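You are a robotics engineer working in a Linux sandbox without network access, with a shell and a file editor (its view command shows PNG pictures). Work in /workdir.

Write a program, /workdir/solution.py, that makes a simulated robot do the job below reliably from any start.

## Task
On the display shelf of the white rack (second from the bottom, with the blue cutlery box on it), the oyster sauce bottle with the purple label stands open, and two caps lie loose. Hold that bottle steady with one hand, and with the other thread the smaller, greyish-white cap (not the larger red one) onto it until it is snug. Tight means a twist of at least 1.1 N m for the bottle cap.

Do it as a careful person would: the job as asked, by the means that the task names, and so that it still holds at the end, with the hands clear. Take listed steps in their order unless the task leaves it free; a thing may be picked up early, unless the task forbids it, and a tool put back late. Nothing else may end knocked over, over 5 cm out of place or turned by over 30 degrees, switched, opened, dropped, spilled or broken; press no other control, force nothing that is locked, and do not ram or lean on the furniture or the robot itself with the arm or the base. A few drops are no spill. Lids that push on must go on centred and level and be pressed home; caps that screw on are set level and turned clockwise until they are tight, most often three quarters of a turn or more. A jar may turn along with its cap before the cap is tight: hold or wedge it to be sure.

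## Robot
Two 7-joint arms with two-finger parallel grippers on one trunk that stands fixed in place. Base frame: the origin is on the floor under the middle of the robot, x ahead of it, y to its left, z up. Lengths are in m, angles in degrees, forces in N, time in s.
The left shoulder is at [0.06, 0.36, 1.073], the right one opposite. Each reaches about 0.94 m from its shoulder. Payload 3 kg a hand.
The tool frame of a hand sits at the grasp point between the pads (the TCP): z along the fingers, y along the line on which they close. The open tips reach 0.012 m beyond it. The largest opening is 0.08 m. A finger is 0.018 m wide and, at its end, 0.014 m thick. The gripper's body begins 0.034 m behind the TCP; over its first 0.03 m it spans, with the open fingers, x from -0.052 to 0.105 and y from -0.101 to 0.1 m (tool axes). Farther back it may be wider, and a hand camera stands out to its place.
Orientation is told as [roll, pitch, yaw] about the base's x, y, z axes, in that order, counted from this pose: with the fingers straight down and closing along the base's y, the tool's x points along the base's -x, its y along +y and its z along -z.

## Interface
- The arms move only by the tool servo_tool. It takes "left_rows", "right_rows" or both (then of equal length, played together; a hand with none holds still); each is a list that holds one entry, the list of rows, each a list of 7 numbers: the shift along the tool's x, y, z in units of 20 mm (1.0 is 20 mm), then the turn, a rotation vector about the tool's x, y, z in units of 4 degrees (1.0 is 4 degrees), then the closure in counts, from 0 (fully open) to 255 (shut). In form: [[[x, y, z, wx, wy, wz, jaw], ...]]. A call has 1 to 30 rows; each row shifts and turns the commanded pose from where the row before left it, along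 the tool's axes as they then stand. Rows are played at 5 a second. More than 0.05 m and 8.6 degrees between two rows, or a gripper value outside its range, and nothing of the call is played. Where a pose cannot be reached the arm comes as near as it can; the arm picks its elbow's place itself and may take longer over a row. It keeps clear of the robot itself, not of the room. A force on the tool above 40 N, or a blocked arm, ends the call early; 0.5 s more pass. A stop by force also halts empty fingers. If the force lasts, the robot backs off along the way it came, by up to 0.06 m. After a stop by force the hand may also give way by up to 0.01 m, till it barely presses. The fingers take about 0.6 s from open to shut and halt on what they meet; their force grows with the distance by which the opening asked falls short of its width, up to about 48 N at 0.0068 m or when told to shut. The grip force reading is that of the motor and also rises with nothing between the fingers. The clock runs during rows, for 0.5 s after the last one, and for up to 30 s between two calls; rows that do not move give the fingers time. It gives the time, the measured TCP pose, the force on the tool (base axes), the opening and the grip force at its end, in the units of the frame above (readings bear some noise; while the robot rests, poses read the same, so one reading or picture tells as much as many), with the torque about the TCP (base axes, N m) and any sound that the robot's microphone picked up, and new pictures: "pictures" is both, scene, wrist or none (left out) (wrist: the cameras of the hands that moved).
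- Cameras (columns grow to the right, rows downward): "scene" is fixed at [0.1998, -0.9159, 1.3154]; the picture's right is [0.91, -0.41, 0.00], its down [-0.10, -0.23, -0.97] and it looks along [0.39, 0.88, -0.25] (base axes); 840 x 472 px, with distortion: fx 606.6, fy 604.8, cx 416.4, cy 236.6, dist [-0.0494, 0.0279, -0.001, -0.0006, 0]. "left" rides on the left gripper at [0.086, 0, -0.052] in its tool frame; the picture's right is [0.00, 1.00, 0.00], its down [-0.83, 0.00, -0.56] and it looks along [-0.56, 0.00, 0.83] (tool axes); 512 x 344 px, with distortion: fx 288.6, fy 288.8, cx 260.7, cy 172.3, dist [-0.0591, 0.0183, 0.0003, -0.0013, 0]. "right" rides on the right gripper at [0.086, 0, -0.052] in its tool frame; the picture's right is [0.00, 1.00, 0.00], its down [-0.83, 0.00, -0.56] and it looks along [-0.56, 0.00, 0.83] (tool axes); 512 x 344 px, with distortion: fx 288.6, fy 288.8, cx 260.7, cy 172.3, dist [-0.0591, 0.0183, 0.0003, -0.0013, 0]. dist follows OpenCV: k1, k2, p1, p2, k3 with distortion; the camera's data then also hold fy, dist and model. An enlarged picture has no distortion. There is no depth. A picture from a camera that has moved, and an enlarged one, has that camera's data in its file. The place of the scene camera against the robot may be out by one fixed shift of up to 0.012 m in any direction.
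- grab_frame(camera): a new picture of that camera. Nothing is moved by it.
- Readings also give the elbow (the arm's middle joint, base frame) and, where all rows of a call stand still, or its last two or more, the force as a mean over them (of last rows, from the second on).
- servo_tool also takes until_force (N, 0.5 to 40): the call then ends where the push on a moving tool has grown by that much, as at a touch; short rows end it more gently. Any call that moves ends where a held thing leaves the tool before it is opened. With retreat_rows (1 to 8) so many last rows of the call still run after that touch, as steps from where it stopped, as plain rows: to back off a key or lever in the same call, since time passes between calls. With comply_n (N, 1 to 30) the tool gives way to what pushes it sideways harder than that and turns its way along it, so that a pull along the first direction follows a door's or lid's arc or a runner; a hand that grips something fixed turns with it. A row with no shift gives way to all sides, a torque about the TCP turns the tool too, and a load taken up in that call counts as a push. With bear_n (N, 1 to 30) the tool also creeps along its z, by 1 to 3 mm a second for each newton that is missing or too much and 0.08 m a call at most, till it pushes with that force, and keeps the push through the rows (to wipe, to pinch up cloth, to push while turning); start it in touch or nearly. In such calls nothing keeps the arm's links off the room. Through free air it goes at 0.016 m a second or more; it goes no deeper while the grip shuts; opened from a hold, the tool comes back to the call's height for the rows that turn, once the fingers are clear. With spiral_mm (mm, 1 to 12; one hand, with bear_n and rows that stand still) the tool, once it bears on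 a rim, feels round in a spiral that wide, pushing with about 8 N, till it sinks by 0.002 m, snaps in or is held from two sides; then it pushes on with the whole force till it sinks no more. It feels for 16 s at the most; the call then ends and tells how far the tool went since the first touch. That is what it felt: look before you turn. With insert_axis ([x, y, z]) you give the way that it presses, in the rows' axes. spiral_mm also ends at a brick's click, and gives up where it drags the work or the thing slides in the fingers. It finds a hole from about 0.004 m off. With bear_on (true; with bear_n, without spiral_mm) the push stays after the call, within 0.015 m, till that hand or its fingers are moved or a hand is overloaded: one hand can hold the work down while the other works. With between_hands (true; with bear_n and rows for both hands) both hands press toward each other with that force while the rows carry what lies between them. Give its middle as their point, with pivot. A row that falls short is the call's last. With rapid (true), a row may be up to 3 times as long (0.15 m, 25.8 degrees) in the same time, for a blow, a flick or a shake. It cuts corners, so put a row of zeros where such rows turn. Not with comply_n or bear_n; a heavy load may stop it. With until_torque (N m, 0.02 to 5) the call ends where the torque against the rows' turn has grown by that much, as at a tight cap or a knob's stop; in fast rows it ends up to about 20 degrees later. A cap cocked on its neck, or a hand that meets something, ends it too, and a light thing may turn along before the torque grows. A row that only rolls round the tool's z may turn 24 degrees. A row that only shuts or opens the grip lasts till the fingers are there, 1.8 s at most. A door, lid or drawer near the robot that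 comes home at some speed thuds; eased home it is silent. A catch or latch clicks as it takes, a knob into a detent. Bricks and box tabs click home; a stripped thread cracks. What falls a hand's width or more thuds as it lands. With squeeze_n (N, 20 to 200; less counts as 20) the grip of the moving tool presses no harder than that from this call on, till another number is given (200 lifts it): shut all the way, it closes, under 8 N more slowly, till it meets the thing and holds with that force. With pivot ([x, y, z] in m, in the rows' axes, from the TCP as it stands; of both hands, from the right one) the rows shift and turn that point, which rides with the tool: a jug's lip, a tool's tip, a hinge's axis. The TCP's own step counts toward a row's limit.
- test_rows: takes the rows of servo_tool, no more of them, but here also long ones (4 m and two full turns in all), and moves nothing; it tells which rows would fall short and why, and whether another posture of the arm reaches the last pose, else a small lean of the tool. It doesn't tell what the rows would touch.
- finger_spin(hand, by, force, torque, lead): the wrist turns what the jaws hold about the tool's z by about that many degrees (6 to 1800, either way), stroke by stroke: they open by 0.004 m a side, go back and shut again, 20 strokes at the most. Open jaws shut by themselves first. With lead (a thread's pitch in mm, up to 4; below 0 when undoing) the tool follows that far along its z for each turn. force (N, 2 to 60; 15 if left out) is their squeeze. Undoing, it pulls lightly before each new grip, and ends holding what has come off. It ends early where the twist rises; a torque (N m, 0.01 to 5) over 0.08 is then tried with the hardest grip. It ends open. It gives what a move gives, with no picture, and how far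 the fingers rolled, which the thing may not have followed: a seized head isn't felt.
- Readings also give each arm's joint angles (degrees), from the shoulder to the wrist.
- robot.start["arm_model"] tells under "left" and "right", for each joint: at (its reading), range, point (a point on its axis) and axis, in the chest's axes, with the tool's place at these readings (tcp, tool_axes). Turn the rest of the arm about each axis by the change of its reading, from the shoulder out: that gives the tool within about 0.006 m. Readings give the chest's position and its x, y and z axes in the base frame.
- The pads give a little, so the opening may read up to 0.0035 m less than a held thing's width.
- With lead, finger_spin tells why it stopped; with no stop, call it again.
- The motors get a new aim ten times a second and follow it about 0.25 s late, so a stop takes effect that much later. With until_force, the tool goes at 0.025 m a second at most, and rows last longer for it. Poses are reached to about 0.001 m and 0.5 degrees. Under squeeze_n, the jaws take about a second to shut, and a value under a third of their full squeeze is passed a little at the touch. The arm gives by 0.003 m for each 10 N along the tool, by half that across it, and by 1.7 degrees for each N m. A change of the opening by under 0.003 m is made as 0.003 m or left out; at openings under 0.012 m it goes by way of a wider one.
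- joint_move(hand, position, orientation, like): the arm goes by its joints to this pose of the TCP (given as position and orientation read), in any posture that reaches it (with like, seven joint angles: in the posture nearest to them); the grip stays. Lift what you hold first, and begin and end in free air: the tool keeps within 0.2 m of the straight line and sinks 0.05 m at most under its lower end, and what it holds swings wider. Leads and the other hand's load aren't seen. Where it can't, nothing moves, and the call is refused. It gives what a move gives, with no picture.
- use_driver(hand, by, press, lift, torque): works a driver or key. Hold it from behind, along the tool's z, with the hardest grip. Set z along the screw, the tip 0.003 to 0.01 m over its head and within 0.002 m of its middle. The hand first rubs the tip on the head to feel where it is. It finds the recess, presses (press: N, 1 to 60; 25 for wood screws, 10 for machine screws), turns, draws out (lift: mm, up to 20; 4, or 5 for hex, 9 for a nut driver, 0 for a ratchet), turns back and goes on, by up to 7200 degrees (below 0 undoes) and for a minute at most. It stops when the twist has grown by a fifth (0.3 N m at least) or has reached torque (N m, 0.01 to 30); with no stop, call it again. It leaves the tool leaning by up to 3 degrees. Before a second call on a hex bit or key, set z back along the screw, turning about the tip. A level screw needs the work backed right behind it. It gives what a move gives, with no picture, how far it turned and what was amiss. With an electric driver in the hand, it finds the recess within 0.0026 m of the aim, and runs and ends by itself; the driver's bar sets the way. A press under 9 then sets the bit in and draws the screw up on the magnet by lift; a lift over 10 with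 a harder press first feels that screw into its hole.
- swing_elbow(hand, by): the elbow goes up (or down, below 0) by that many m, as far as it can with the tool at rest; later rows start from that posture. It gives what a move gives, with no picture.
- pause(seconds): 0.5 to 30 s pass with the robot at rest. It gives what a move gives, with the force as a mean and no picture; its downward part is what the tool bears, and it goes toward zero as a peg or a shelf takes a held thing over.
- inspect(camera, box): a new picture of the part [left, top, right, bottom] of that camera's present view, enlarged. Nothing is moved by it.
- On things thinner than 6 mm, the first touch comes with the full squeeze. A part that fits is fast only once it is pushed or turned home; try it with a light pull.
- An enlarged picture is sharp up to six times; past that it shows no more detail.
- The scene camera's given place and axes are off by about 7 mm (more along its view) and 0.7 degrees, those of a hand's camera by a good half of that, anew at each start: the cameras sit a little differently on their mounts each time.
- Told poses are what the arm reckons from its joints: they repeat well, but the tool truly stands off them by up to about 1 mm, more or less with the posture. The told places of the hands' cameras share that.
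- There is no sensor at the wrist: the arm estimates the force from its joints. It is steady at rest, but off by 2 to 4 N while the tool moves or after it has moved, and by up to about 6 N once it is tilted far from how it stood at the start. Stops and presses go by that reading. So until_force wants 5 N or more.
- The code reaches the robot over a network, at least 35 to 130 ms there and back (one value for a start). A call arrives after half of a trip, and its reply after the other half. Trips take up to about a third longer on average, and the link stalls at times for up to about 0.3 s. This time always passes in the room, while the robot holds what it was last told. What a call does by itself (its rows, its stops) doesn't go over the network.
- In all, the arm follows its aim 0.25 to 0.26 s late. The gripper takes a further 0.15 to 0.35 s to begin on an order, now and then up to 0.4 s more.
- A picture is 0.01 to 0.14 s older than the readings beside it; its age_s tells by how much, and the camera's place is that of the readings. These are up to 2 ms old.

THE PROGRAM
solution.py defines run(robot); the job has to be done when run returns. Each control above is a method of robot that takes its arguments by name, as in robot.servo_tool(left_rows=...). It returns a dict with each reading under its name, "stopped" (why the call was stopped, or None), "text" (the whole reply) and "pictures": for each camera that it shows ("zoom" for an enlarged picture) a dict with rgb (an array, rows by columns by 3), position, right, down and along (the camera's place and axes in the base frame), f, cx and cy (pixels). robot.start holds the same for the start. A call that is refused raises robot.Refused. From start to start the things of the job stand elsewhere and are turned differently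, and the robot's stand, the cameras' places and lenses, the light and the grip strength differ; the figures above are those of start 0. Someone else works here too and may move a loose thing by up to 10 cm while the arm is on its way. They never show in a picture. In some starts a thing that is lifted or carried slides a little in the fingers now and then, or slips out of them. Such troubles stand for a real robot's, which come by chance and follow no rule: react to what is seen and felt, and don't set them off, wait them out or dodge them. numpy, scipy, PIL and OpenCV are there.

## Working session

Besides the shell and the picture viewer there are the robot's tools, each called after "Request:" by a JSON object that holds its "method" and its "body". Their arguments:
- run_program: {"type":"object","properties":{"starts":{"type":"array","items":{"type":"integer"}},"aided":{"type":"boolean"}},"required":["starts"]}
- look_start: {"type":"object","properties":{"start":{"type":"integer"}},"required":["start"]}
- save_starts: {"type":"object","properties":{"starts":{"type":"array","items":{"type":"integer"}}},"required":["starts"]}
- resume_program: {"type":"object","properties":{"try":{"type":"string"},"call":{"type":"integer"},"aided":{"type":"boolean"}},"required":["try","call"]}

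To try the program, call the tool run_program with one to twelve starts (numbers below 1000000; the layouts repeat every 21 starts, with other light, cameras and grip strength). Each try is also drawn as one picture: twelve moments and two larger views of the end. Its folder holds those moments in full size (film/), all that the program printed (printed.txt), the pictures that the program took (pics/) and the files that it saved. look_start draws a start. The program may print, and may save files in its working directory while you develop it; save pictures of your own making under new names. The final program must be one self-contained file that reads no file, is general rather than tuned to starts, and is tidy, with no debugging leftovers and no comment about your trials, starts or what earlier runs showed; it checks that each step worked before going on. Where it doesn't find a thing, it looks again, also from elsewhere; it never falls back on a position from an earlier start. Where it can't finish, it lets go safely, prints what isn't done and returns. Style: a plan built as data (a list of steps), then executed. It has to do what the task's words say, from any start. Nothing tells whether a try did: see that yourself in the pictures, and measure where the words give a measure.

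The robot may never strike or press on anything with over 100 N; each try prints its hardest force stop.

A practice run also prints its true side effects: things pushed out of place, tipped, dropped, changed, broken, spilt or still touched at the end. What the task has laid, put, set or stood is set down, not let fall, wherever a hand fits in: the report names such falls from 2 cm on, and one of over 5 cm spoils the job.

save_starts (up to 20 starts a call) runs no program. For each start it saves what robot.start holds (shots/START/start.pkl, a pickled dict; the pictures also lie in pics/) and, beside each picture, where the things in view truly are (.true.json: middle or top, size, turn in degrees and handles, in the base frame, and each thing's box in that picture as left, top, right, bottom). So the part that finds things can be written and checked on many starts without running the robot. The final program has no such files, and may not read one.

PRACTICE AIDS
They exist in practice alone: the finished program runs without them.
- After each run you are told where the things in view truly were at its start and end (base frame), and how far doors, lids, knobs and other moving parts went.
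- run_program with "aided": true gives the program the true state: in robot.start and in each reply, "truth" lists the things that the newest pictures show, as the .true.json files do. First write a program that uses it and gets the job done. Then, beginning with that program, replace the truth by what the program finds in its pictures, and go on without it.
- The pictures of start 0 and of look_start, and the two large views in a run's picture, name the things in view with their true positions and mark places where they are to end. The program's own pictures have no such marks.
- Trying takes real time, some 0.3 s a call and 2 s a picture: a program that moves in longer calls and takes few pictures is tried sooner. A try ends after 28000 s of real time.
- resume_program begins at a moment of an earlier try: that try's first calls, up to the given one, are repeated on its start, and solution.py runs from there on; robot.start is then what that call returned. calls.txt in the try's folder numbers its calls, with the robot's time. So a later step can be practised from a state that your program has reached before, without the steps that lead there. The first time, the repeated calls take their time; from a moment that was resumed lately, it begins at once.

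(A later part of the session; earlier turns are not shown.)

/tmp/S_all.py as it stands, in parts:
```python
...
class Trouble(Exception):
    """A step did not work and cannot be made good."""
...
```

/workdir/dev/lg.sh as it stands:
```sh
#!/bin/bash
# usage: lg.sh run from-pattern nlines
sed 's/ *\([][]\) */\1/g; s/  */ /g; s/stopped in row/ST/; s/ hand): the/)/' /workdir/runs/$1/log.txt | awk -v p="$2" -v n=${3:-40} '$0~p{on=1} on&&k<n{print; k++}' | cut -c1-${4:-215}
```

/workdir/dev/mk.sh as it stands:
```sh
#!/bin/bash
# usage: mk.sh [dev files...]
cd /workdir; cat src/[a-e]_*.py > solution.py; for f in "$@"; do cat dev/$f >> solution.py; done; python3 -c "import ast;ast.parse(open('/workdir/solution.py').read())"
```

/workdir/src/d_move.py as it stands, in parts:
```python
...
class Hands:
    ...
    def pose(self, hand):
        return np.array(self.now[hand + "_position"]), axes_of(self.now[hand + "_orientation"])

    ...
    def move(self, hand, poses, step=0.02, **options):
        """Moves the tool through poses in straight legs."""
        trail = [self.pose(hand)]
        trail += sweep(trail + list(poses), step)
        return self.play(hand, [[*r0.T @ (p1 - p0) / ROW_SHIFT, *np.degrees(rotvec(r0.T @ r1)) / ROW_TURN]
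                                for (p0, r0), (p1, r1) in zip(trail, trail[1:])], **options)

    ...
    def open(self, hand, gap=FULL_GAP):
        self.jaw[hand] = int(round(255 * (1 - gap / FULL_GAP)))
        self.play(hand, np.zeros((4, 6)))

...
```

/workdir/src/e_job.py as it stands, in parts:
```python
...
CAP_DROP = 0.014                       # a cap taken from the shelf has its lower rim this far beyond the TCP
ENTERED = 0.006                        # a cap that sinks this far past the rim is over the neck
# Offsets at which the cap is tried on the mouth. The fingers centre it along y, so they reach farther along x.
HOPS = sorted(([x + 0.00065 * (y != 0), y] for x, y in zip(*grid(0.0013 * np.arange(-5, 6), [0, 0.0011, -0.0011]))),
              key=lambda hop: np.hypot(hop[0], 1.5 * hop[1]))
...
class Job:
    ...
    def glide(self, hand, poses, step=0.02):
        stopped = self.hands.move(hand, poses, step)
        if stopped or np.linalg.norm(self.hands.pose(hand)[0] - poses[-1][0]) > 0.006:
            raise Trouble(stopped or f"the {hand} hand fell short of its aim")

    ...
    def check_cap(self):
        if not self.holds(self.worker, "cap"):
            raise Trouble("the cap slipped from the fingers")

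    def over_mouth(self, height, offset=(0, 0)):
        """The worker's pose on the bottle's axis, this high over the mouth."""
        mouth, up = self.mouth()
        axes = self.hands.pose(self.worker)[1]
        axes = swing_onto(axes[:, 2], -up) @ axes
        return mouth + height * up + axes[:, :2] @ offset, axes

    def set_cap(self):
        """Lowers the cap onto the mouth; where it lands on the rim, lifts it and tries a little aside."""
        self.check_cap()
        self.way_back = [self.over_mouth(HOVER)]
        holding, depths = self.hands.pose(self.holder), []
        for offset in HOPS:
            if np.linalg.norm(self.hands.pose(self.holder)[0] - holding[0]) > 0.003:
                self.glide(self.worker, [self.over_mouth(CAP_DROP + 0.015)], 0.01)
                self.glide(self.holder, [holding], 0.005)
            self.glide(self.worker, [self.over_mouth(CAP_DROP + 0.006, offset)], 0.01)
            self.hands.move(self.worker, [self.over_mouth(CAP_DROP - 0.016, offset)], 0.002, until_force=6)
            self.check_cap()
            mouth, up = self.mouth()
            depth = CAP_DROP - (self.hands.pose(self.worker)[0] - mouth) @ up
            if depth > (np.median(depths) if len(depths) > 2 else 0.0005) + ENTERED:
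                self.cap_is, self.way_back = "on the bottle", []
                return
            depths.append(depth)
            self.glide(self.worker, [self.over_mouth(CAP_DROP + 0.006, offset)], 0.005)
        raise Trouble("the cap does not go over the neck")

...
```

```bash
cd /workdir; python3 - <<'E'
import re
p='src/e_job.py'; s=open(p).read()
s=s.replace('''ENTERED = 0.006                        # a cap that sinks this far past the rim is over the neck
''','''ENTERED = 0.0055                       # a cap that sinks this far past the rim is over the neck
ASIDE = [0, 0.0045]                    # a cap that is this far off the middle lands on the rim
''')
s=s.replace('''        """Lowers the cap onto the mouth; where it lands on the rim, lifts it and tries a little aside."""''','''        """Feels for the rim's height with the cap, then tries places round the middle till the cap sinks past it."""''')
s=s.replace("for offset in HOPS:","for offset in [ASIDE] + HOPS:")
s=s.replace("if depth > (np.median(depths) if len(depths) > 2 else 0.0005) + ENTERED:","if depths and depth > np.median(depths) + ENTERED:")
s=s.replace("self.over_mouth(CAP_DROP + 0.006, offset)","self.over_mouth(CAP_DROP + 0.006 - min(np.median(depths or [-0.005]), 0), offset)")
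open(p,'w').write(s)
E
grep -n "def set_cap(self" -A22 src/e_job.py
```

```text
349:    def set_cap(self):
350-        """Feels for the rim's height with the cap, then tries places round the middle till the cap sinks past it."""
351-        self.check_cap()
352-        self.way_back = [self.over_mouth(HOVER)]
353-        holding, depths = self.hands.pose(self.holder), []
354-        for offset in [ASIDE] + HOPS:
355-            if np.linalg.norm(self.hands.pose(self.holder)[0] - holding[0]) > 0.003:
356-                self.glide(self.worker, [self.over_mouth(CAP_DROP + 0.015)], 0.01)
357-                self.glide(self.holder, [holding], 0.005)
358-            self.glide(self.worker, [self.over_mouth(CAP_DROP + 0.006 - min(np.median(depths or [-0.005]), 0), offset)], 0.01)
359-            self.hands.move(self.worker, [self.over_mouth(CAP_DROP - 0.016, offset)], 0.002, until_force=6)
360-            self.check_cap()
361-            mouth, up = self.mouth()
362-            depth = CAP_DROP - (self.hands.pose(self.worker)[0] - mouth) @ up
363-            if depths and depth > np.median(depths) + ENTERED:
364-                self.cap_is, self.way_back = "on the bottle", []
365-                return
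366-            depths.append(depth)
367-            self.glide(self.worker, [self.over_mouth(CAP_DROP + 0.006 - min(np.median(depths or [-0.005]), 0), offset)], 0.005)
368-        raise Trouble("the cap does not go over the neck")
369-
370-    def twist(self):
371-        """The twist between the hands about the bottle's axis, as the arms read it."""
```

```bash
cd /workdir; python3 - <<'E'
p='src/e_job.py'; s=open(p).read()
a=s.index("        holding, depths = self.hands.pose(self.holder), []"); b=s.index('        raise Trouble("the cap does not go over the neck")')
s=s[:a]+'''        holding, landings, rim = self.hands.pose(self.holder), [], CAP_DROP + 0.005
        for offset in [ASIDE] + HOPS:
            if np.linalg.norm(self.hands.pose(self.holder)[0] - holding[0]) > 0.003:
                self.glide(self.worker, [self.over_mouth(rim + 0.015)], 0.01)
                self.glide(self.holder, [holding], 0.005)
            self.glide(self.worker, [self.over_mouth(rim + 0.006, offset)], 0.01)
            self.hands.move(self.worker, [self.over_mouth(rim - 0.018, offset)], 0.002, until_force=6)
            self.check_cap()
            mouth, up = self.mouth()
            height = (self.hands.pose(self.worker)[0] - mouth) @ up
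            if landings and height < rim - ENTERED:
                self.cap_is, self.way_back = "on the bottle", []
                return
            landings.append(height)
            rim = np.median(landings)
            self.glide(self.worker, [self.over_mouth(rim + 0.006, offset)], 0.005)
'''+s[b:]
open(p,'w').write(s)
E
dev/mk.sh trace.py
```

```text
(no output)
```

Request:
{"method": "run_program", "body": {"starts": [50,51,56,57,58,59,60,61,62], "aided": true}}

```text
start 50: the program ran to its end; ended at 572 s after 392 calls; force stops 0; side effects: none; picture: runs/027_start50/film.png
truly, at the start (base frame, m): oyster sauce bottle middle [0.954, 0.135, 0.89], turned -125.0 degrees; magnetic price tag middle [0.597, -0.104, 1.215], turned -90.0 degrees; magnetic price tag middle [0.597, -0.29, 1.215], turned -90.0 degrees; magnetic price tag middle [0.597, 0.064, 1.215], turned -90.0 degrees; oyster sauce bottle middle [0.683, -0.171, 1.326], turned -89.0 degrees; magnetic price tag middle [0.597, 0.3, 1.215], turned -90.0 degrees; oyster sauce bottle middle [0.686, -0.058, 1.326], turned -100.0 degrees; magnetic price tag middle [0.597, 0.182, 1.215], turned -90.0 degrees; sugar jar middle [0.688, -0.291, 1.283], turned -88.0 degrees; rice vinegar bottle middle [0.684, 0.06, 1.357], turned -77.0 degrees; oyster sauce bottle middle [0.795, -0.054, 1.326], turned -90.0 degrees; magnetic price tag middle [0.597, -0.408, 1.215], turned -90.0 degrees; sugar jar middle [0.798, -0.288, 1.283], turned -90.0 degrees; light soy sauce bottle middle [0.685, 0.296, 1.357], turned -77.0 degrees; dark soy sauce bottle middle [0.688, 0.184, 1.357], turned -89.0 degrees; msg seasoning jar middle [0.683, -0.408, 1.307], turned -85.0 degrees
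truly, at the end (base frame, m): oyster sauce bottle middle [0.952, 0.136, 0.89], turned -135.0 degrees; bottle cap middle [0.952, 0.136, 0.977], turned -20.0 degrees; display cutlery box lid middle [0.786, 0.325, 0.868], turned to -0.0 degrees (shut 0.0, open 110.0); bottle cap middle [0.889, -0.036, 0.831], turned 150.0 degrees; cutlery box middle [0.786, 0.326, 0.831], turned -86.0 degrees; jar lid middle [0.67, -0.2, 0.81], turned -90.0 degrees; magnetic price tag middle [0.597, 0.102, 0.772], turned -90.0 degrees; jar lid middle [0.75, -0.326, 0.888], turned -92.0 degrees; light soy sauce bottle middle [0.833, -0.134, 0.831], turned 150.0 degrees; sugar jar middle [0.75, -0.326, 0.847], turned -92.0 degrees; magnetic price tag middle [0.597, 0.182, 1.215], turned -90.0 degrees; magnetic price tag middle [0.597, -0.29, 1.215], turned -90.0 degrees; magnetic price tag middle [0.597, -0.104, 1.215], turned -90.0 degrees; magnetic price tag middle [0.597, 0.064, 1.215], turned -90.0 degrees; dark soy sauce bottle middle [0.795, 0.179, 1.357], turned -92.0 degrees; jar lid middle [0.758, -0.399, 0.932], turned -104.0 degrees
truly, parts that move: display cutlery box lid turns from 0 (shut) to 110 (open) degrees: -0 at the start, -0 to -0 on the way, -0 at the end
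Could not reach for the bottle: the bottle was not seen from near by
Could not stand the bottle in its place: the left hand fell short of its aim
Not done: stand the bottle in its place

start 51: the program ran to its end; ended at 142 s after 90 calls; force stops 3, the hardest at 45 N; side effects: oyster was pushed out of place; oyster is still touched; pressed on rack with the arm or base; picture: runs/027_start51/film.png
truly, at the start (base frame, m): oyster sauce bottle middle [0.868, -0.533, 0.89], turned 93.0 degrees; magnetic price tag middle [0.49, -0.425, 1.215], turned -135.0 degrees; magnetic price tag middle [0.359, -0.556, 1.215], turned -135.0 degrees; magnetic price tag middle [0.692, -0.223, 1.215], turned -135.0 degrees; magnetic price tag middle [0.776, -0.139, 1.215], turned -135.0 degrees; magnetic price tag middle [0.609, -0.306, 1.215], turned -135.0 degrees; magnetic price tag middle [0.275, -0.64, 1.215], turned -135.0 degrees; sugar jar middle [0.423, -0.622, 1.283], turned -133.0 degrees; oyster sauce bottle middle [0.586, -0.455, 1.326], turned -145.0 degrees; jar lid middle [0.423, -0.622, 1.324], turned -133.0 degrees; dark soy sauce bottle middle [0.758, -0.285, 1.357], turned -134.0 degrees; light soy sauce bottle middle [0.836, -0.204, 1.357], turned -122.0 degrees; msg seasoning jar middle [0.336, -0.7, 1.307], turned -130.0 degrees; rice vinegar bottle middle [0.668, -0.37, 1.357], turned -122.0 degrees; jar lid middle [0.336, -0.7, 1.368], turned -130.0 degrees; oyster sauce bottle middle [0.665, -0.529, 1.326], turned -135.0 degrees
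truly, at the end (base frame, m): oyster sauce bottle middle [0.779, -0.513, 0.893], turned 90.0 degrees; bottle cap middle [0.745, -0.583, 0.831], turned 105.0 degrees; bottle cap middle [0.707, -0.382, 0.807], turned -135.0 degrees; light soy sauce bottle middle [0.636, -0.613, 0.831], turned 105.0 degrees; display cutlery box lid middle [0.927, -0.255, 0.868], turned to -0.0 degrees (shut 0.0, open 110.0); jar lid middle [0.474, -0.544, 0.81], turned -135.0 degrees; magnetic price tag middle [0.636, -0.279, 0.772], turned -135.0 degrees; cutlery box middle [0.928, -0.254, 0.831], turned -130.0 degrees; oyster sauce bottle middle [0.665, -0.529, 1.326], turned -135.0 degrees; magnetic price tag middle [0.609, -0.306, 1.215], turned -135.0 degrees; rice vinegar bottle middle [0.745, -0.447, 1.357], turned -132.0 degrees; magnetic price tag middle [0.49, -0.425, 1.215], turned -135.0 degrees; jar lid middle [0.441, -0.69, 0.888], turned -137.0 degrees; oyster sauce bottle middle [0.586, -0.455, 1.326], turned -145.0 degrees; magnetic price tag middle [0.692, -0.223, 1.215], turned -135.0 degrees; dark soy sauce bottle middle [0.83, -0.365, 1.357], turned -137.0 degrees
truly, parts that move: display cutlery box lid turns from 0 (shut) to 110 (open) degrees: -0 at the start, -0 to -0 on the way, -0 at the end; display carton flap turns from 0 (shut) to 170 (open) degrees: -0 at the start, -0 to -0 on the way, -0 at the end
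nded pose is now the measured one
Could not find the bottle and the cap: stopped in row 2 (right hand): the arm was blocked (forearm on something outside); the commanded pose is now the measured one
Could not find the bottle and the cap: stopped in row 2 (right hand): the arm was blocked; the commanded pose is now the measured one
Could not find the bottle and the cap: stopped in row 2 (right hand): the force on the tool passed its limit at 45 N (the readings are from after the stop); the commanded pose is now the measured one
Could not find the bottle and the cap: stopped in row 1 (right hand): the arm was blocked (forearm on something outside); the commanded pose is now the measured one
Could not find the bottle and the cap: stopped in row 1 (right hand): the arm was blocked; the commanded pose is now the measured one
Could not find the bottle and the cap: stopped in row 1 (right hand): the force on the tool passed its limit at 40 N (the readings are from after the stop); the commanded pose is now the measured one
Could not let go of the cap: stopped in row 1 (right hand): the arm was blocked (forearm on something outside); the commanded pose is now the measured one
Could not let go of the cap: stopped in row 1 (right hand): the arm was blocked; the commanded pose is now the measured one
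Could not let go of the cap: stopped in row 2 (right hand): the arm was blocked; the commanded pose is now the measured one
Could not let go of the cap: stopped in row 3 (right hand): the arm was blocked; the commanded pose is now the measured one
Could not let go of the cap: stopped in row 1 (right hand): the arm was blocked (forearm on something outside); the commanded pose is now the measured one
Could not let go of the cap: stopped in row 2 (right hand): the arm was blocked; the commanded pose is now the measured one
Could not let go of the cap: stopped in row 2 (right hand): the force on the tool passed its limit at 45 N (the readings are from after the stop); the commanded pose is now the measured one
Could not let go of the cap: stopped in row 1 (right hand): the arm was blocked; the commanded pose is now the measured one
Not done: find the bottle and the cap; bring the arms into place; reach for the bottle; bring the bottle out; hold the bottle steady; find the cap; pick up the cap; hold the bottle upright under the cap; set the cap on the bottle; run the cap down its thread; tighten the cap; let go of the cap; take the bottle back; stand the bottle in its place

start 56: the program ran to its end; ended at 651 s after 351 calls; force stops 0; side effects: oyster was pushed out of place; oyster is still touched; picture: runs/027_start56/film.png
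truly, at the start (base frame, m): oyster sauce bottle middle [0.819, -0.136, 0.89], turned 176.0 degrees; magnetic price tag middle [0.447, -0.24, 1.215], turned -90.0 degrees; magnetic price tag middle [0.447, -0.358, 1.215], turned -90.0 degrees; sugar jar middle [0.538, -0.241, 1.283], turned -88.0 degrees; magnetic price tag middle [0.447, 0.114, 1.215], turned -90.0 degrees; jar lid middle [0.538, -0.241, 1.324], turned -88.0 degrees; msg seasoning jar middle [0.533, -0.358, 1.307], turned -85.0 degrees; magnetic price tag middle [0.447, 0.232, 1.215], turned -90.0 degrees; oyster sauce bottle middle [0.533, -0.121, 1.326], turned -89.0 degrees; magnetic price tag middle [0.447, -0.054, 1.215], turned -90.0 degrees; magnetic price tag middle [0.447, -0.476, 1.215], turned -90.0 degrees; bamboo salt jar middle [0.533, -0.473, 1.29], turned -77.0 degrees; msg seasoning jar middle [0.642, -0.36, 1.307], turned -91.0 degrees; rice vinegar bottle middle [0.534, 0.11, 1.357], turned -77.0 degrees; oyster sauce bottle middle [0.536, -0.008, 1.326], turned -100.0 degrees; magnetic price tag middle [0.447, 0.35, 1.215], turned -90.0 degrees
truly, at the end (base frame, m): oyster sauce bottle middle [0.3, 0.299, 1.01], turned -84.0 degrees; magnetic price tag middle [0.447, 0.152, 0.772], turned -90.0 degrees; magnetic price tag middle [0.447, -0.132, 0.762], turned -90.0 degrees; magnetic price tag middle [0.447, 0.35, 1.215], turned -90.0 degrees; magnetic price tag middle [0.447, 0.232, 1.215], turned -90.0 degrees; bottle cap middle [0.57, 0.151, 0.807], turned -86.0 degrees; jar lid middle [0.52, -0.15, 0.81], turned -90.0 degrees; magnetic price tag middle [0.447, 0.114, 1.215], turned -90.0 degrees; magnetic price tag middle [0.447, -0.054, 1.215], turned -90.0 degrees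; display cutlery box lid middle [0.636, 0.375, 0.868], turned to -0.0 degrees (shut 0.0, open 110.0); cutlery box middle [0.636, 0.376, 0.831], turned -86.0 degrees; light soy sauce bottle middle [0.683, -0.084, 0.831], turned 150.0 degrees; magnetic price tag middle [0.447, -0.24, 1.215], turned -90.0 degrees; light soy sauce bottle middle [0.535, 0.346, 1.357], turned -77.0 degrees; dark soy sauce bottle middle [0.538, 0.234, 1.357], turned -89.0 degrees; jar lid middle [0.6, -0.276, 0.888], turned -92.0 degrees
truly, parts that move: display cutlery box lid turns from 0 (shut) to 110 (open) degrees: -0 at the start, -0 to -0 on the way, -0 at the end; display carton flap turns from 0 (shut) to 170 (open) degrees: -0 at the start, -0 to -0 on the way, -0 at the end
Could not hold the bottle upright under the cap: the right arm has no clear way
Could not hold the bottle upright under the cap: the right arm has no clear way
Could not hold the bottle upright under the cap: the right arm has no clear way
Could not hold the bottle upright under the cap: the right arm has no clear way
Could not hold the bottle upright under the cap: the right arm has no clear way
Could not hold the bottle upright under the cap: the right arm has no clear way
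Could not hold the bottle upright under the cap: the right arm has no clear way
Could not hold the bottle upright under the cap: the right arm has no clear way
Could not take the bottle back: the right arm has no clear way
Could not take the bottle back: the right arm has no clear way
Could not take the bottle back: the right arm has no clear way
Could not take the bottle back: the right arm has no clear way
Could not take the bottle back: the right arm has no clear way
Could not take the bottle back: the right arm has no clear way
Could not take the bottle back: the right arm has no clear way
Could not take the bottle back: the right arm has no clear way
Not done: hold the bottle upright under the cap; set the cap on the bottle; run the cap down its thread; tighten the cap; take the bottle back; stand the bottle in its place

start 57: the program ran to its end; ended at 873 s after 560 calls; force stops 0; side effects: oyster tipped; spilled 7 ml or g; oyster was pushed out of place; oyster was dropped, not set down; something was spilt; picture: runs/027_start57/film.png
truly, at the start (base frame, m): oyster sauce bottle middle [0.792, -0.066, 0.89], turned -53.0 degrees; magnetic price tag middle [0.447, -0.254, 1.215], turned -90.0 degrees; magnetic price tag middle [0.447, 0.15, 1.215], turned -90.0 degrees; magnetic price tag middle [0.447, 0.032, 1.215], turned -90.0 degrees; magnetic price tag middle [0.447, -0.086, 1.215], turned -90.0 degrees; oyster sauce bottle middle [0.536, -0.208, 1.326], turned -100.0 degrees; oyster sauce bottle middle [0.533, -0.321, 1.326], turned -89.0 degrees; rice vinegar bottle middle [0.534, -0.09, 1.357], turned -77.0 degrees; magnetic price tag middle [0.447, -0.44, 1.215], turned -90.0 degrees; oyster sauce bottle middle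 [0.645, -0.204, 1.326], turned -90.0 degrees; light soy sauce bottle middle [0.535, 0.146, 1.357], turned -77.0 degrees; sugar jar middle [0.538, -0.441, 1.283], turned -88.0 degrees; dark soy sauce bottle middle [0.538, 0.034, 1.357], turned -89.0 degrees; magnetic price tag middle [0.447, -0.558, 1.215], turned -90.0 degrees; display cutlery box lid middle [0.636, 0.175, 0.868], turned to -0.0 degrees (shut 0.0, open 110.0); cutlery box middle [0.636, 0.176, 0.831], turned -86.0 degrees
truly, at the end (base frame, m): magnetic price tag middle [0.447, -0.048, 0.772], turned -90.0 degrees; magnetic price tag middle [0.447, -0.332, 0.762], turned -90.0 degrees; jar lid middle [0.52, -0.35, 0.81], turned -90.0 degrees; bottle cap middle [0.57, -0.07, 0.807], turned -90.0 degrees; magnetic price tag middle [0.447, -0.254, 1.215], turned -90.0 degrees; magnetic price tag middle [0.447, -0.086, 1.215], turned -90.0 degrees; light soy sauce bottle middle [0.683, -0.284, 0.831], turned 150.0 degrees; magnetic price tag middle [0.447, 0.032, 1.215], turned -90.0 degrees; jar lid middle [0.6, -0.476, 0.888], turned -92.0 degrees; magnetic price tag middle [0.447, -0.44, 1.215], turned -90.0 degrees; sugar jar middle [0.6, -0.476, 0.847], turned -92.0 degrees; bottle cap middle [0.739, -0.186, 0.831], turned 150.0 degrees; oyster sauce bottle middle [0.536, -0.208, 1.326], turned -100.0 degrees; oyster sauce bottle middle [0.533, -0.321, 1.326], turned -89.0 degrees; magnetic price tag middle [0.447, 0.15, 1.215], turned -90.0 degrees; rice vinegar bottle middle [0.534, -0.09, 1.357], turned -77.0 degrees
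truly, parts that move: display cutlery box lid turns from 0 (shut) to 110 (open) degrees: -0 at the start, -0 to -0 on the way, -0 at the end; display carton flap turns from 0 (shut) to 170 (open) degrees: -0 at the start, -0 to -0 on the way, -0 at the end
Could not bring the arms into place: the right arm has no clear way
Could not bring the bottle out: stopped in row 7 (left hand): the held thing left the tool; the commanded pose is now the measured one
Could not find the bottle and the cap: the bottle was not seen on the shelf
Could not find the bottle and the cap: the bottle was not seen on the shelf
Could not find the bottle and the cap: the bottle was not seen on the shelf
Could not find the bottle and the cap: the bottle was not seen on the shelf
Could not find the bottle and the cap: the bottle was not seen on the shelf
Could not find the bottle and the cap: the bottle was not seen on the shelf
Not done: find the bottle and the cap; bring the arms into place; reach for the bottle; bring the bottle out; hold the bottle steady; find the cap; pick up the cap; hold the bottle upright under the cap; set the cap on the bottle; run the cap down its thread; tighten the cap

start 58: the program ran to its end; ended at 379 s after 251 calls; force stops 0; side effects: none; picture: runs/027_start58/film.png
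truly, at the start (base frame, m): oyster sauce bottle middle [0.802, -0.007, 0.89], turned 155.0 degrees; magnetic price tag middle [0.547, -0.254, 1.215], turned -90.0 degrees; magnetic price tag middle [0.547, 0.15, 1.215], turned -90.0 degrees; magnetic price tag middle [0.547, -0.44, 1.215], turned -90.0 degrees; oyster sauce bottle middle [0.633, -0.321, 1.326], turned -89.0 degrees; oyster sauce bottle middle [0.636, -0.208, 1.326], turned -100.0 degrees; magnetic price tag middle [0.547, 0.032, 1.215], turned -90.0 degrees; magnetic price tag middle [0.547, -0.086, 1.215], turned -90.0 degrees; sugar jar middle [0.639, -0.441, 1.283], turned -88.0 degrees; rice vinegar bottle middle [0.634, -0.09, 1.357], turned -77.0 degrees; oyster sauce bottle middle [0.745, -0.204, 1.326], turned -90.0 degrees; magnetic price tag middle [0.547, -0.558, 1.215], turned -90.0 degrees; light soy sauce bottle middle [0.635, 0.146, 1.357], turned -77.0 degrees; sugar jar middle [0.748, -0.438, 1.283], turned -90.0 degrees; dark soy sauce bottle middle [0.638, 0.035, 1.357], turned -89.0 degrees; rice vinegar bottle middle [0.742, -0.089, 1.357], turned -87.0 degrees
truly, at the end (base frame, m): oyster sauce bottle middle [0.816, -0.014, 0.89], turned 151.0 degrees; magnetic price tag middle [0.547, 0.032, 1.215], turned -90.0 degrees; magnetic price tag middle [0.547, -0.086, 1.215], turned -90.0 degrees; display cutlery box lid middle [0.736, 0.176, 0.868], turned to -0.0 degrees (shut 0.0, open 110.0); cutlery box middle [0.736, 0.176, 0.831], turned -85.0 degrees; light soy sauce bottle middle [0.635, 0.146, 1.357], turned -77.0 degrees; dark soy sauce bottle middle [0.638, 0.035, 1.357], turned -89.0 degrees; magnetic price tag middle [0.547, -0.254, 1.215], turned -90.0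 degrees; bottle cap middle [0.816, -0.014, 0.977], turned -66.0 degrees; rice vinegar bottle middle [0.634, -0.09, 1.357], turned -77.0 degrees
truly, parts that move: display cutlery box lid turns from 0 (shut) to 110 (open) degrees: -0 at the start, -0 to -0 on the way, -0 at the end
The cap is tight and the bottle stands in its place.

start 59: the program ran to its end; ended at 579 s after 404 calls; force stops 0; side effects: none; picture: runs/027_start59/film.png
truly, at the start (base frame, m): oyster sauce bottle middle [0.571, -0.085, 0.89], turned 177.0 degrees; magnetic price tag middle [0.547, 0.132, 1.215], turned -90.0 degrees; magnetic price tag middle [0.547, 0.25, 1.215], turned -90.0 degrees; magnetic price tag middle [0.547, -0.34, 1.215], turned -90.0 degrees; dark soy sauce bottle middle [0.638, 0.134, 1.357], turned -89.0 degrees; oyster sauce bottle middle [0.636, -0.108, 1.326], turned -100.0 degrees; rice vinegar bottle middle [0.634, 0.01, 1.357], turned -77.0 degrees; light soy sauce bottle middle [0.635, 0.246, 1.357], turned -77.0 degrees; magnetic price tag middle [0.547, -0.458, 1.215], turned -90.0 degrees; rice vinegar bottle middle [0.742, 0.01, 1.357], turned -87.0 degrees; oyster sauce bottle middle [0.745, -0.104, 1.326], turned -90.0 degrees; light soy sauce bottle middle [0.746, 0.253, 1.357], turned -93.0 degrees; magnetic price tag middle [0.547, -0.576, 1.215], turned -90.0 degrees; magnetic price tag middle [0.547, 0.052, 0.772], turned -90.0 degrees; jar lid middle [0.62, -0.25, 0.81], turned -90.0 degrees; bamboo salt jar middle [0.633, -0.573, 1.29], turned -77.0 degrees
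truly, at the end (base frame, m): oyster sauce bottle middle [0.57, -0.086, 0.89], turned 176.0 degrees; bottle cap middle [0.57, -0.086, 0.977], turned -66.0 degrees; magnetic price tag middle [0.547, -0.232, 0.762], turned -90.0 degrees; jar lid middle [0.62, -0.25, 0.81], turned -90.0 degrees; magnetic price tag middle [0.547, 0.052, 0.772], turned -90.0 degrees; magnetic price tag middle [0.547, 0.014, 1.215], turned -90.0 degrees; magnetic price tag middle [0.547, 0.132, 1.215], turned -90.0 degrees; jar lid middle [0.7, -0.376, 0.888], turned -92.0 degrees; sugar jar middle [0.7, -0.376, 0.847], turned -92.0 degrees; light soy sauce bottle middle [0.783, -0.184, 0.831], turned 150.0 degrees; magnetic price tag middle [0.547, 0.25, 1.215], turned -90.0 degrees; msg seasoning jar middle [0.708, -0.449, 0.871], turned -104.0 degrees; jar lid middle [0.708, -0.449, 0.932], turned -104.0 degrees; oyster sauce bottle middle [0.636, -0.108, 1.326], turned -100.0 degrees; rice vinegar bottle middle [0.634, 0.01, 1.357], turned -77.0 degrees; display cutlery box lid middle [0.736, 0.275, 0.868], turned to -0.0 degrees (shut 0.0, open 110.0)
truly, parts that move: display cutlery box lid turns from 0 (shut) to 110 (open) degrees: -0 at the start, -0 to -0 on the way, -0 at the end
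Could not set the cap on the bottle: the cap does not go over the neck
The cap is tight and the bottle stands in its place.

start 60: the program ran to its end; ended at 471 s after 315 calls; force stops 0; side effects: none; picture: runs/027_start60/film.png
truly, at the start (base frame, m): oyster sauce bottle middle [0.872, -0.081, 0.89], turned -180.0 degrees; magnetic price tag middle [0.497, 0.282, 1.215], turned -90.0 degrees; magnetic price tag middle [0.497, 0.164, 1.215], turned -90.0 degrees; magnetic price tag middle [0.497, -0.19, 1.215], turned -90.0 degrees; magnetic price tag middle [0.497, -0.308, 1.215], turned -90.0 degrees; rice vinegar bottle middle [0.584, 0.16, 1.357], turned -77.0 degrees; dark soy sauce bottle middle [0.588, 0.284, 1.357], turned -89.0 degrees; magnetic price tag middle [0.497, 0.4, 1.215], turned -90.0 degrees; sugar jar middle [0.588, -0.191, 1.283], turned -88.0 degrees; magnetic price tag middle [0.497, -0.004, 1.215], turned -90.0 degrees; msg seasoning jar middle [0.583, -0.308, 1.307], turned -85.0 degrees; jar lid middle [0.588, -0.191, 1.324], turned -88.0 degrees; oyster sauce bottle middle [0.586, 0.042, 1.326], turned -100.0 degrees; magnetic price tag middle [0.497, -0.426, 1.215], turned -90.0 degrees; oyster sauce bottle middle [0.583, -0.071, 1.326], turned -89.0 degrees; light soy sauce bottle middle [0.585, 0.396, 1.357], turned -77.0 degrees
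truly, at the end (base frame, m): oyster sauce bottle middle [0.868, -0.078, 0.89], turned 160.0 degrees; magnetic price tag middle [0.497, 0.202, 0.772], turned -90.0 degrees; magnetic price tag middle [0.497, 0.164, 1.215], turned -90.0 degrees; magnetic price tag middle [0.497, 0.282, 1.215], turned -90.0 degrees; magnetic price tag middle [0.497, -0.004, 1.215], turned -90.0 degrees; magnetic price tag middle [0.497, 0.4, 1.215], turned -90.0 degrees; display cutlery box lid middle [0.686, 0.425, 0.868], turned to -0.0 degrees (shut 0.0, open 110.0); cutlery box middle [0.686, 0.426, 0.831], turned -86.0 degrees; magnetic price tag middle [0.497, -0.082, 0.762], turned -90.0 degrees; rice vinegar bottle middle [0.584, 0.16, 1.357], turned -77.0 degrees; dark soy sauce bottle middle [0.588, 0.284, 1.357], turned -89.0 degrees; oyster sauce bottle middle [0.586, 0.042, 1.326], turned -100.0 degrees; jar lid middle [0.57, -0.1, 0.81], turned -90.0 degrees
truly, parts that move: display cutlery box lid turns from 0 (shut) to 110 (open) degrees: -0 at the start, -0 to -0 on the way, -0 at the end; display carton flap turns from 0 (shut) to 170 (open) degrees: -0 at the start, -0 to -0 on the way, -0 at the end
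The cap is tight and the bottle stands in its place.

start 61: the program ran to its end; ended at 423 s after 293 calls; force stops 0; side effects: none; picture: runs/027_start61/film.png
truly, at the start (base frame, m): oyster sauce bottle middle [0.934, -0.132, 0.89], turned 59.0 degrees; magnetic price tag middle [0.547, 0.15, 1.215], turned -90.0 degrees; magnetic price tag middle [0.547, -0.254, 1.215], turned -90.0 degrees; magnetic price tag middle [0.547, -0.44, 1.215], turned -90.0 degrees; oyster sauce bottle middle [0.636, -0.208, 1.326], turned -100.0 degrees; oyster sauce bottle middle [0.633, -0.321, 1.326], turned -89.0 degrees; rice vinegar bottle middle [0.634, -0.09, 1.357], turned -77.0 degrees; sugar jar middle [0.638, -0.441, 1.283], turned -88.0 degrees; jar lid middle [0.638, -0.441, 1.324], turned -88.0 degrees; oyster sauce bottle middle [0.745, -0.204, 1.326], turned -90.0 degrees; magnetic price tag middle [0.547, -0.558, 1.215], turned -90.0 degrees; rice vinegar bottle middle [0.742, -0.09, 1.357], turned -87.0 degrees; sugar jar middle [0.748, -0.438, 1.283], turned -90.0 degrees; jar lid middle [0.748, -0.438, 1.324], turned -90.0 degrees; display cutlery box lid middle [0.736, 0.175, 0.868], turned to -0.0 degrees (shut 0.0, open 110.0)
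truly, at the end (base frame, m): oyster sauce bottle middle [0.941, -0.133, 0.89], turned 50.0 degrees; magnetic price tag middle [0.547, -0.048, 0.772], turned -90.0 degrees; magnetic price tag middle [0.547, 0.032, 1.215], turned -90.0 degrees; magnetic price tag middle [0.547, -0.086, 1.215], turned -90.0 degrees; magnetic price tag middle [0.547, 0.15, 1.215], turned -90.0 degrees; display cutlery box lid middle [0.736, 0.175, 0.868], turned to -0.0 degrees (shut 0.0, open 110.0); cutlery box middle [0.736, 0.176, 0.831], turned -86.0 degrees; magnetic price tag middle [0.547, -0.254, 1.215], turned -90.0 degrees; dark soy sauce bottle middle [0.638, 0.034, 1.357], turned -89.0 degrees; rice vinegar bottle middle [0.634, -0.09, 1.357], turned -77.0 degrees; light soy sauce bottle middle [0.635, 0.146, 1.357], turned -77.0 degrees; oyster sauce bottle middle [0.636, -0.208, 1.326], turned -100.0 degrees
truly, parts that move: display cutlery box lid turns from 0 (shut) to 110 (open) degrees: -0 at the start, -0 to -0 on the way, -0 at the end
The cap is tight and the bottle stands in its place.

start 62: the program ran to its end; ended at 389 s after 251 calls; force stops 0; side effects: none; picture: runs/027_start62/film.png
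truly, at the start (base frame, m): oyster sauce bottle middle [0.738, -0.029, 0.89], turned -27.0 degrees; magnetic price tag middle [0.697, -0.204, 1.215], turned -90.0 degrees; light soy sauce bottle middle [0.785, 0.196, 1.357], turned -77.0 degrees; magnetic price tag middle [0.697, -0.39, 1.215], turned -90.0 degrees; oyster sauce bottle middle [0.783, -0.271, 1.326], turned -89.0 degrees; oyster sauce bottle middle [0.786, -0.158, 1.326], turned -100.0 degrees; rice vinegar bottle middle [0.784, -0.04, 1.357], turned -77.0 degrees; oyster sauce bottle middle [0.895, -0.154, 1.326], turned -90.0 degrees; display cutlery box lid middle [0.886, 0.225, 0.868], turned to -0.0 degrees (shut 0.0, open 110.0); rice vinegar bottle middle [0.892, -0.04, 1.357], turned -87.0 degrees
truly, at the end (base frame, m): oyster sauce bottle middle [0.735, -0.028, 0.89], turned -50.0 degrees; bottle cap middle [0.735, -0.028, 0.977], turned -48.0 degrees; magnetic price tag middle [0.697, 0.002, 0.772], turned -90.0 degrees; magnetic price tag middle [0.697, -0.204, 1.215], turned -90.0 degrees; jar lid middle [0.77, -0.3, 0.81], turned -90.0 degrees; magnetic price tag middle [0.697, -0.036, 1.215], turned -90.0 degrees; magnetic price tag middle [0.697, 0.082, 1.215], turned -90.0 degrees; light soy sauce bottle middle [0.933, -0.234, 0.831], turned 150.0 degrees; magnetic price tag middle [0.697, -0.39, 1.215], turned -90.0 degrees; jar lid middle [0.85, -0.426, 0.888], turned -92.0 degrees; oyster sauce bottle middle [0.786, -0.158, 1.326], turned -100.0 degrees; sugar jar middle [0.85, -0.426, 0.847], turned -92.0 degrees; oyster sauce bottle middle [0.783, -0.271, 1.326], turned -89.0 degrees; bottle cap middle [0.989, -0.136, 0.831], turned 150.0 degrees; rice vinegar bottle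 middle [0.784, -0.04, 1.357], turned -77.0 degrees; display cutlery box lid middle [0.886, 0.225, 0.868], turned to -0.0 degrees (shut 0.0, open 110.0)
truly, parts that move: display cutlery box lid turns from 0 (shut) to 110 (open) degrees: -0 at the start, -0 to -0 on the way, -0 at the end
The cap is tight and the bottle stands in its place.
```

```bash
cd /workdir; grep -n "TROUBLE\|team\|cpu [0-9][0-9]" runs/027_start57/log.txt | head -12; dev/lg.sh 027_start57 "== reach for the bottle" 32 250
```

```text
45:   cpu 25.5
62:!! TROUBLE the right arm has no clear way
63:   team right 0.57 [0.3  0.3  0.84] carry 0.57 dip 20 legs 7 entry 0.64 cap 0.68 q 90
64:   cpu 23.8
130:   cpu 24.0
155:   team left 0.61 [ 0.3  -0.2   0.84] carry 0.61 dip 30 legs 8 entry 0.67 cap 0.78 q -90
156:   cpu 18.5
197:!! TROUBLE stopped in row 7 (left hand): the held thing left the tool; the commanded pose is now the measured one
284:!! TROUBLE the bottle was not seen on the shelf
285:   cpu 21.9
344:!! TROUBLE the bottle was not seen on the shelf
345:   cpu 21.2
== reach for the bottle
136 t236 servo l[0.3339 -0.2334 1.0029]gap 0.0800/0.0800 g0 F[1.8 0.9 0.8]Tz -0.12/-0.39 q7 -182 sc 0.71 b ([0.792, -0.066, 0.89], -53.0, 0) c ([0.57, -0.07, 0.807], -90.0, 0) 
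137 t238 servo l[0.3693 -0.2668 0.9947]gap 0.0800/0.0800 g0 F[0.9 0.5 0.1]Tz -0.04/-0.35 q7 -184 sc 0.67 b ([0.792, -0.066, 0.89], -53.0, 0) c ([0.57, -0.07, 0.807], -90.0, 0) 
138 t239 servo l[0.4029 -0.3039 0.9867]gap 0.0800/0.0800 g0 F[2.2 0.2 -0.2]Tz -0.14/-0.36 q7 -186 sc 0.71 b ([0.792, -0.066, 0.89], -53.0, 0) c ([0.57, -0.07, 0.807], -90.0, 0) 
139 t240 servo l[0.4438 -0.2814 0.9866]gap 0.0800/0.0800 g0 F[0.6 -0.1 -0.4]Tz 0.01/-0.34 q7 -184 sc 0.66 b ([0.792, -0.066, 0.89], -53.0, 0) c ([0.57, -0.07, 0.807], -90.0, 0) 
140 t242 servo l[0.4844 -0.2601 0.986]gap 0.0800/0.0800 g0 F[2.2 -0.8 -0.2]Tz -0.18/-0.37 q7 -187 sc 0.65 b ([0.792, -0.066, 0.89], -53.0, 0) c ([0.57, -0.07, 0.807], -90.0, 0) 
141 t243 servo l[0.5239 -0.2381 0.9872]gap 0.0800/0.0800 g0 F[0.6 -0.4 -0.5]Tz 0.16/-0.33 q7 -186 sc 0.61 b ([0.792, -0.066, 0.89], -53.0, 0) c ([0.57, -0.07, 0.807], -90.0, 0) 
142 t244 servo l[0.5679 -0.2264 0.9867]gap 0.0800/0.0800 g0 F[0.1 -1.1 -1.5]Tz 0.13/-0.35 q7 -187 sc 0.65 b ([0.792, -0.066, 0.89], -53.0, 0) c ([0.57, -0.07, 0.807], -90.0, 0) 
143 t244 grab_ l[0.5679 -0.2264 0.9867]gap 0.0800/0.0800 g0 F[0.1 -1.1 -1.5]Tz 0.13/-0.35 q7 -187 sc 0.65 b ([0.792, -0.066, 0.89], -53.0, 0) c ([0.57, -0.07, 0.807], -90.0, 0) 
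 find_bottle None
144 t245 servo l[0.6097 -0.2148 0.9866]gap 0.0800/0.0800 g0 F[0.9 0. -2.2]Tz -0.05/-0.37 q7 -187 sc 0.58 b ([0.792, -0.066, 0.89], -53.0, 0) c ([0.739, -0.186, 0.831], 150.0, 90) 
145 t245 grab_ l[0.6097 -0.2148 0.9866]gap 0.0800/0.0800 g0 F[0.9 0. -2.2]Tz -0.05/-0.37 q7 -187 sc 0.58 b ([0.792, -0.066, 0.89], -53.0, 0) c ([0.739, -0.186, 0.831], 150.0, 90) 
 find_bottle None
146 t247 servo l[0.6294 -0.1739 0.9824]gap 0.0800/0.0800 g0 F[0.7 -1.3 -0.7]Tz 0.14/-0.37 q7 -186 sc 0.73 b ([0.792, -0.066, 0.89], -53.0, 0) c ([0.739, -0.186, 0.831], 150.0, 90) 
147 t247 grab_ l[0.6294 -0.1739 0.9824]gap 0.0800/0.0800 g0 F[0.7 -1.3 -0.7]Tz 0.14/-0.37 q7 -186 sc 0.73 b ([0.792, -0.066, 0.89], -53.0, 0) c ([0.739, -0.186, 0.831], 150.0, 90) 
 find_bottle None
148 t248 servo l[0.649 -0.1337 0.979]gap 0.0800/0.0800 g0 F[0.8 -0.2 -0.4]Tz 0.13/-0.33 q7 -184 sc 0.77 b ([0.792, -0.066, 0.89], -53.0, 0) c ([0.739, -0.186, 0.831], 150.0, 90) 
149 t248 grab_ l[0.649 -0.1337 0.979]gap 0.0800/0.0800 g0 F[0.8 -0.2 -0.4]Tz 0.13/-0.33 q7 -184 sc 0.77 b ([0.792, -0.066, 0.89], -53.0, 0) c ([0.739, -0.186, 0.831], 150.0, 90) 
 find_bottle[0.7925 -0.0661 0.8]
150 t250 servo l[0.6679 -0.094 0.9758]gap 0.0800/0.0800 g0 F[0.4 -1.6 -0.3]Tz 0.14/-0.36 q7 -181 sc 0.87 b ([0.792, -0.066, 0.89], -53.0, 0) c ([0.739, -0.186, 0.831], 150.0, 90) 
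151 t250 grab_ l[0.6679 -0.094 0.9758]gap 0.0800/0.0800 g0 F[0.4 -1.6 -0.3]Tz 0.14/-0.36 q7 -181 sc 0.87 b ([0.792, -0.066, 0.89], -53.0, 0) c ([0.739, -0.186, 0.831], 150.0, 90) 
 find_bottle[0.7917 -0.0656 0.8]
152 t251 servo l[0.6882 -0.0523 0.9719]gap 0.0800/0.0800 g0 F[1.4 -0.6 -2.1]Tz 0.20/-0.36 q7 -175 sc 0.97 b ([0.792, -0.066, 0.89], -53.0, 0) c ([0.739, -0.186, 0.831], 150.0, 90) 
153 t251 grab_ l[0.6882 -0.0523 0.9719]gap 0.0800/0.0800 g0 F[1.4 -0.6 -2.1]Tz 0.20/-0.36 q7 -175 sc 0.97 b ([0.792, -0.066, 0.89], -53.0, 0) c ([0.739, -0.186, 0.831], 150.0, 90) 
 find_bottle[0.7914 -0.0653 0.8]
154 t253 servo l[0.7378 -0.0581 0.9711]gap 0.0800/0.0800 g0 F[-0.4 0.6 -2.]Tz 0.05/-0.40 q7 -172 sc 0.99 b ([0.792, -0.066, 0.89], -53.0, 0) c ([0.739, -0.186, 0.831], 150.0, 90) 
155 t253 grab_ l[0.7378 -0.0581 0.9711]gap 0.0800/0.0800 g0 F[-0.4 0.6 -2.]Tz 0.05/-0.40 q7 -172 sc 0.99 b ([0.792, -0.066, 0.89], -53.0, 0) c ([0.739, -0.186, 0.831], 150.0, 90) 
 find_bottle[0.794 -0.0655 0.8]
156 t254 servo l[0.7512 -0.0607 0.972]gap 0.0800/0.0800 g0 F[0. 1.2 -1.3]Tz 0.06/-0.41 q7 -171 sc 0.97 b ([0.792, -0.066, 0.89], -53.0, 0) c ([0.739, -0.186, 0.831], 150.0, 90) 
157 t256 servo l[0.7913 -0.0654 0.9712]gap 0.0800/0.0800 g0 F[1.2 -0.4 -1.5]Tz 0.12/-0.42 q7 -169 sc 1.00 b ([0.792, -0.066, 0.89], -53.0, 0) c ([0.739, -0.186, 0.831], 150.0, 90) 
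 foot[0.794 -0.0655 0.8]
 cpu 0.5
```

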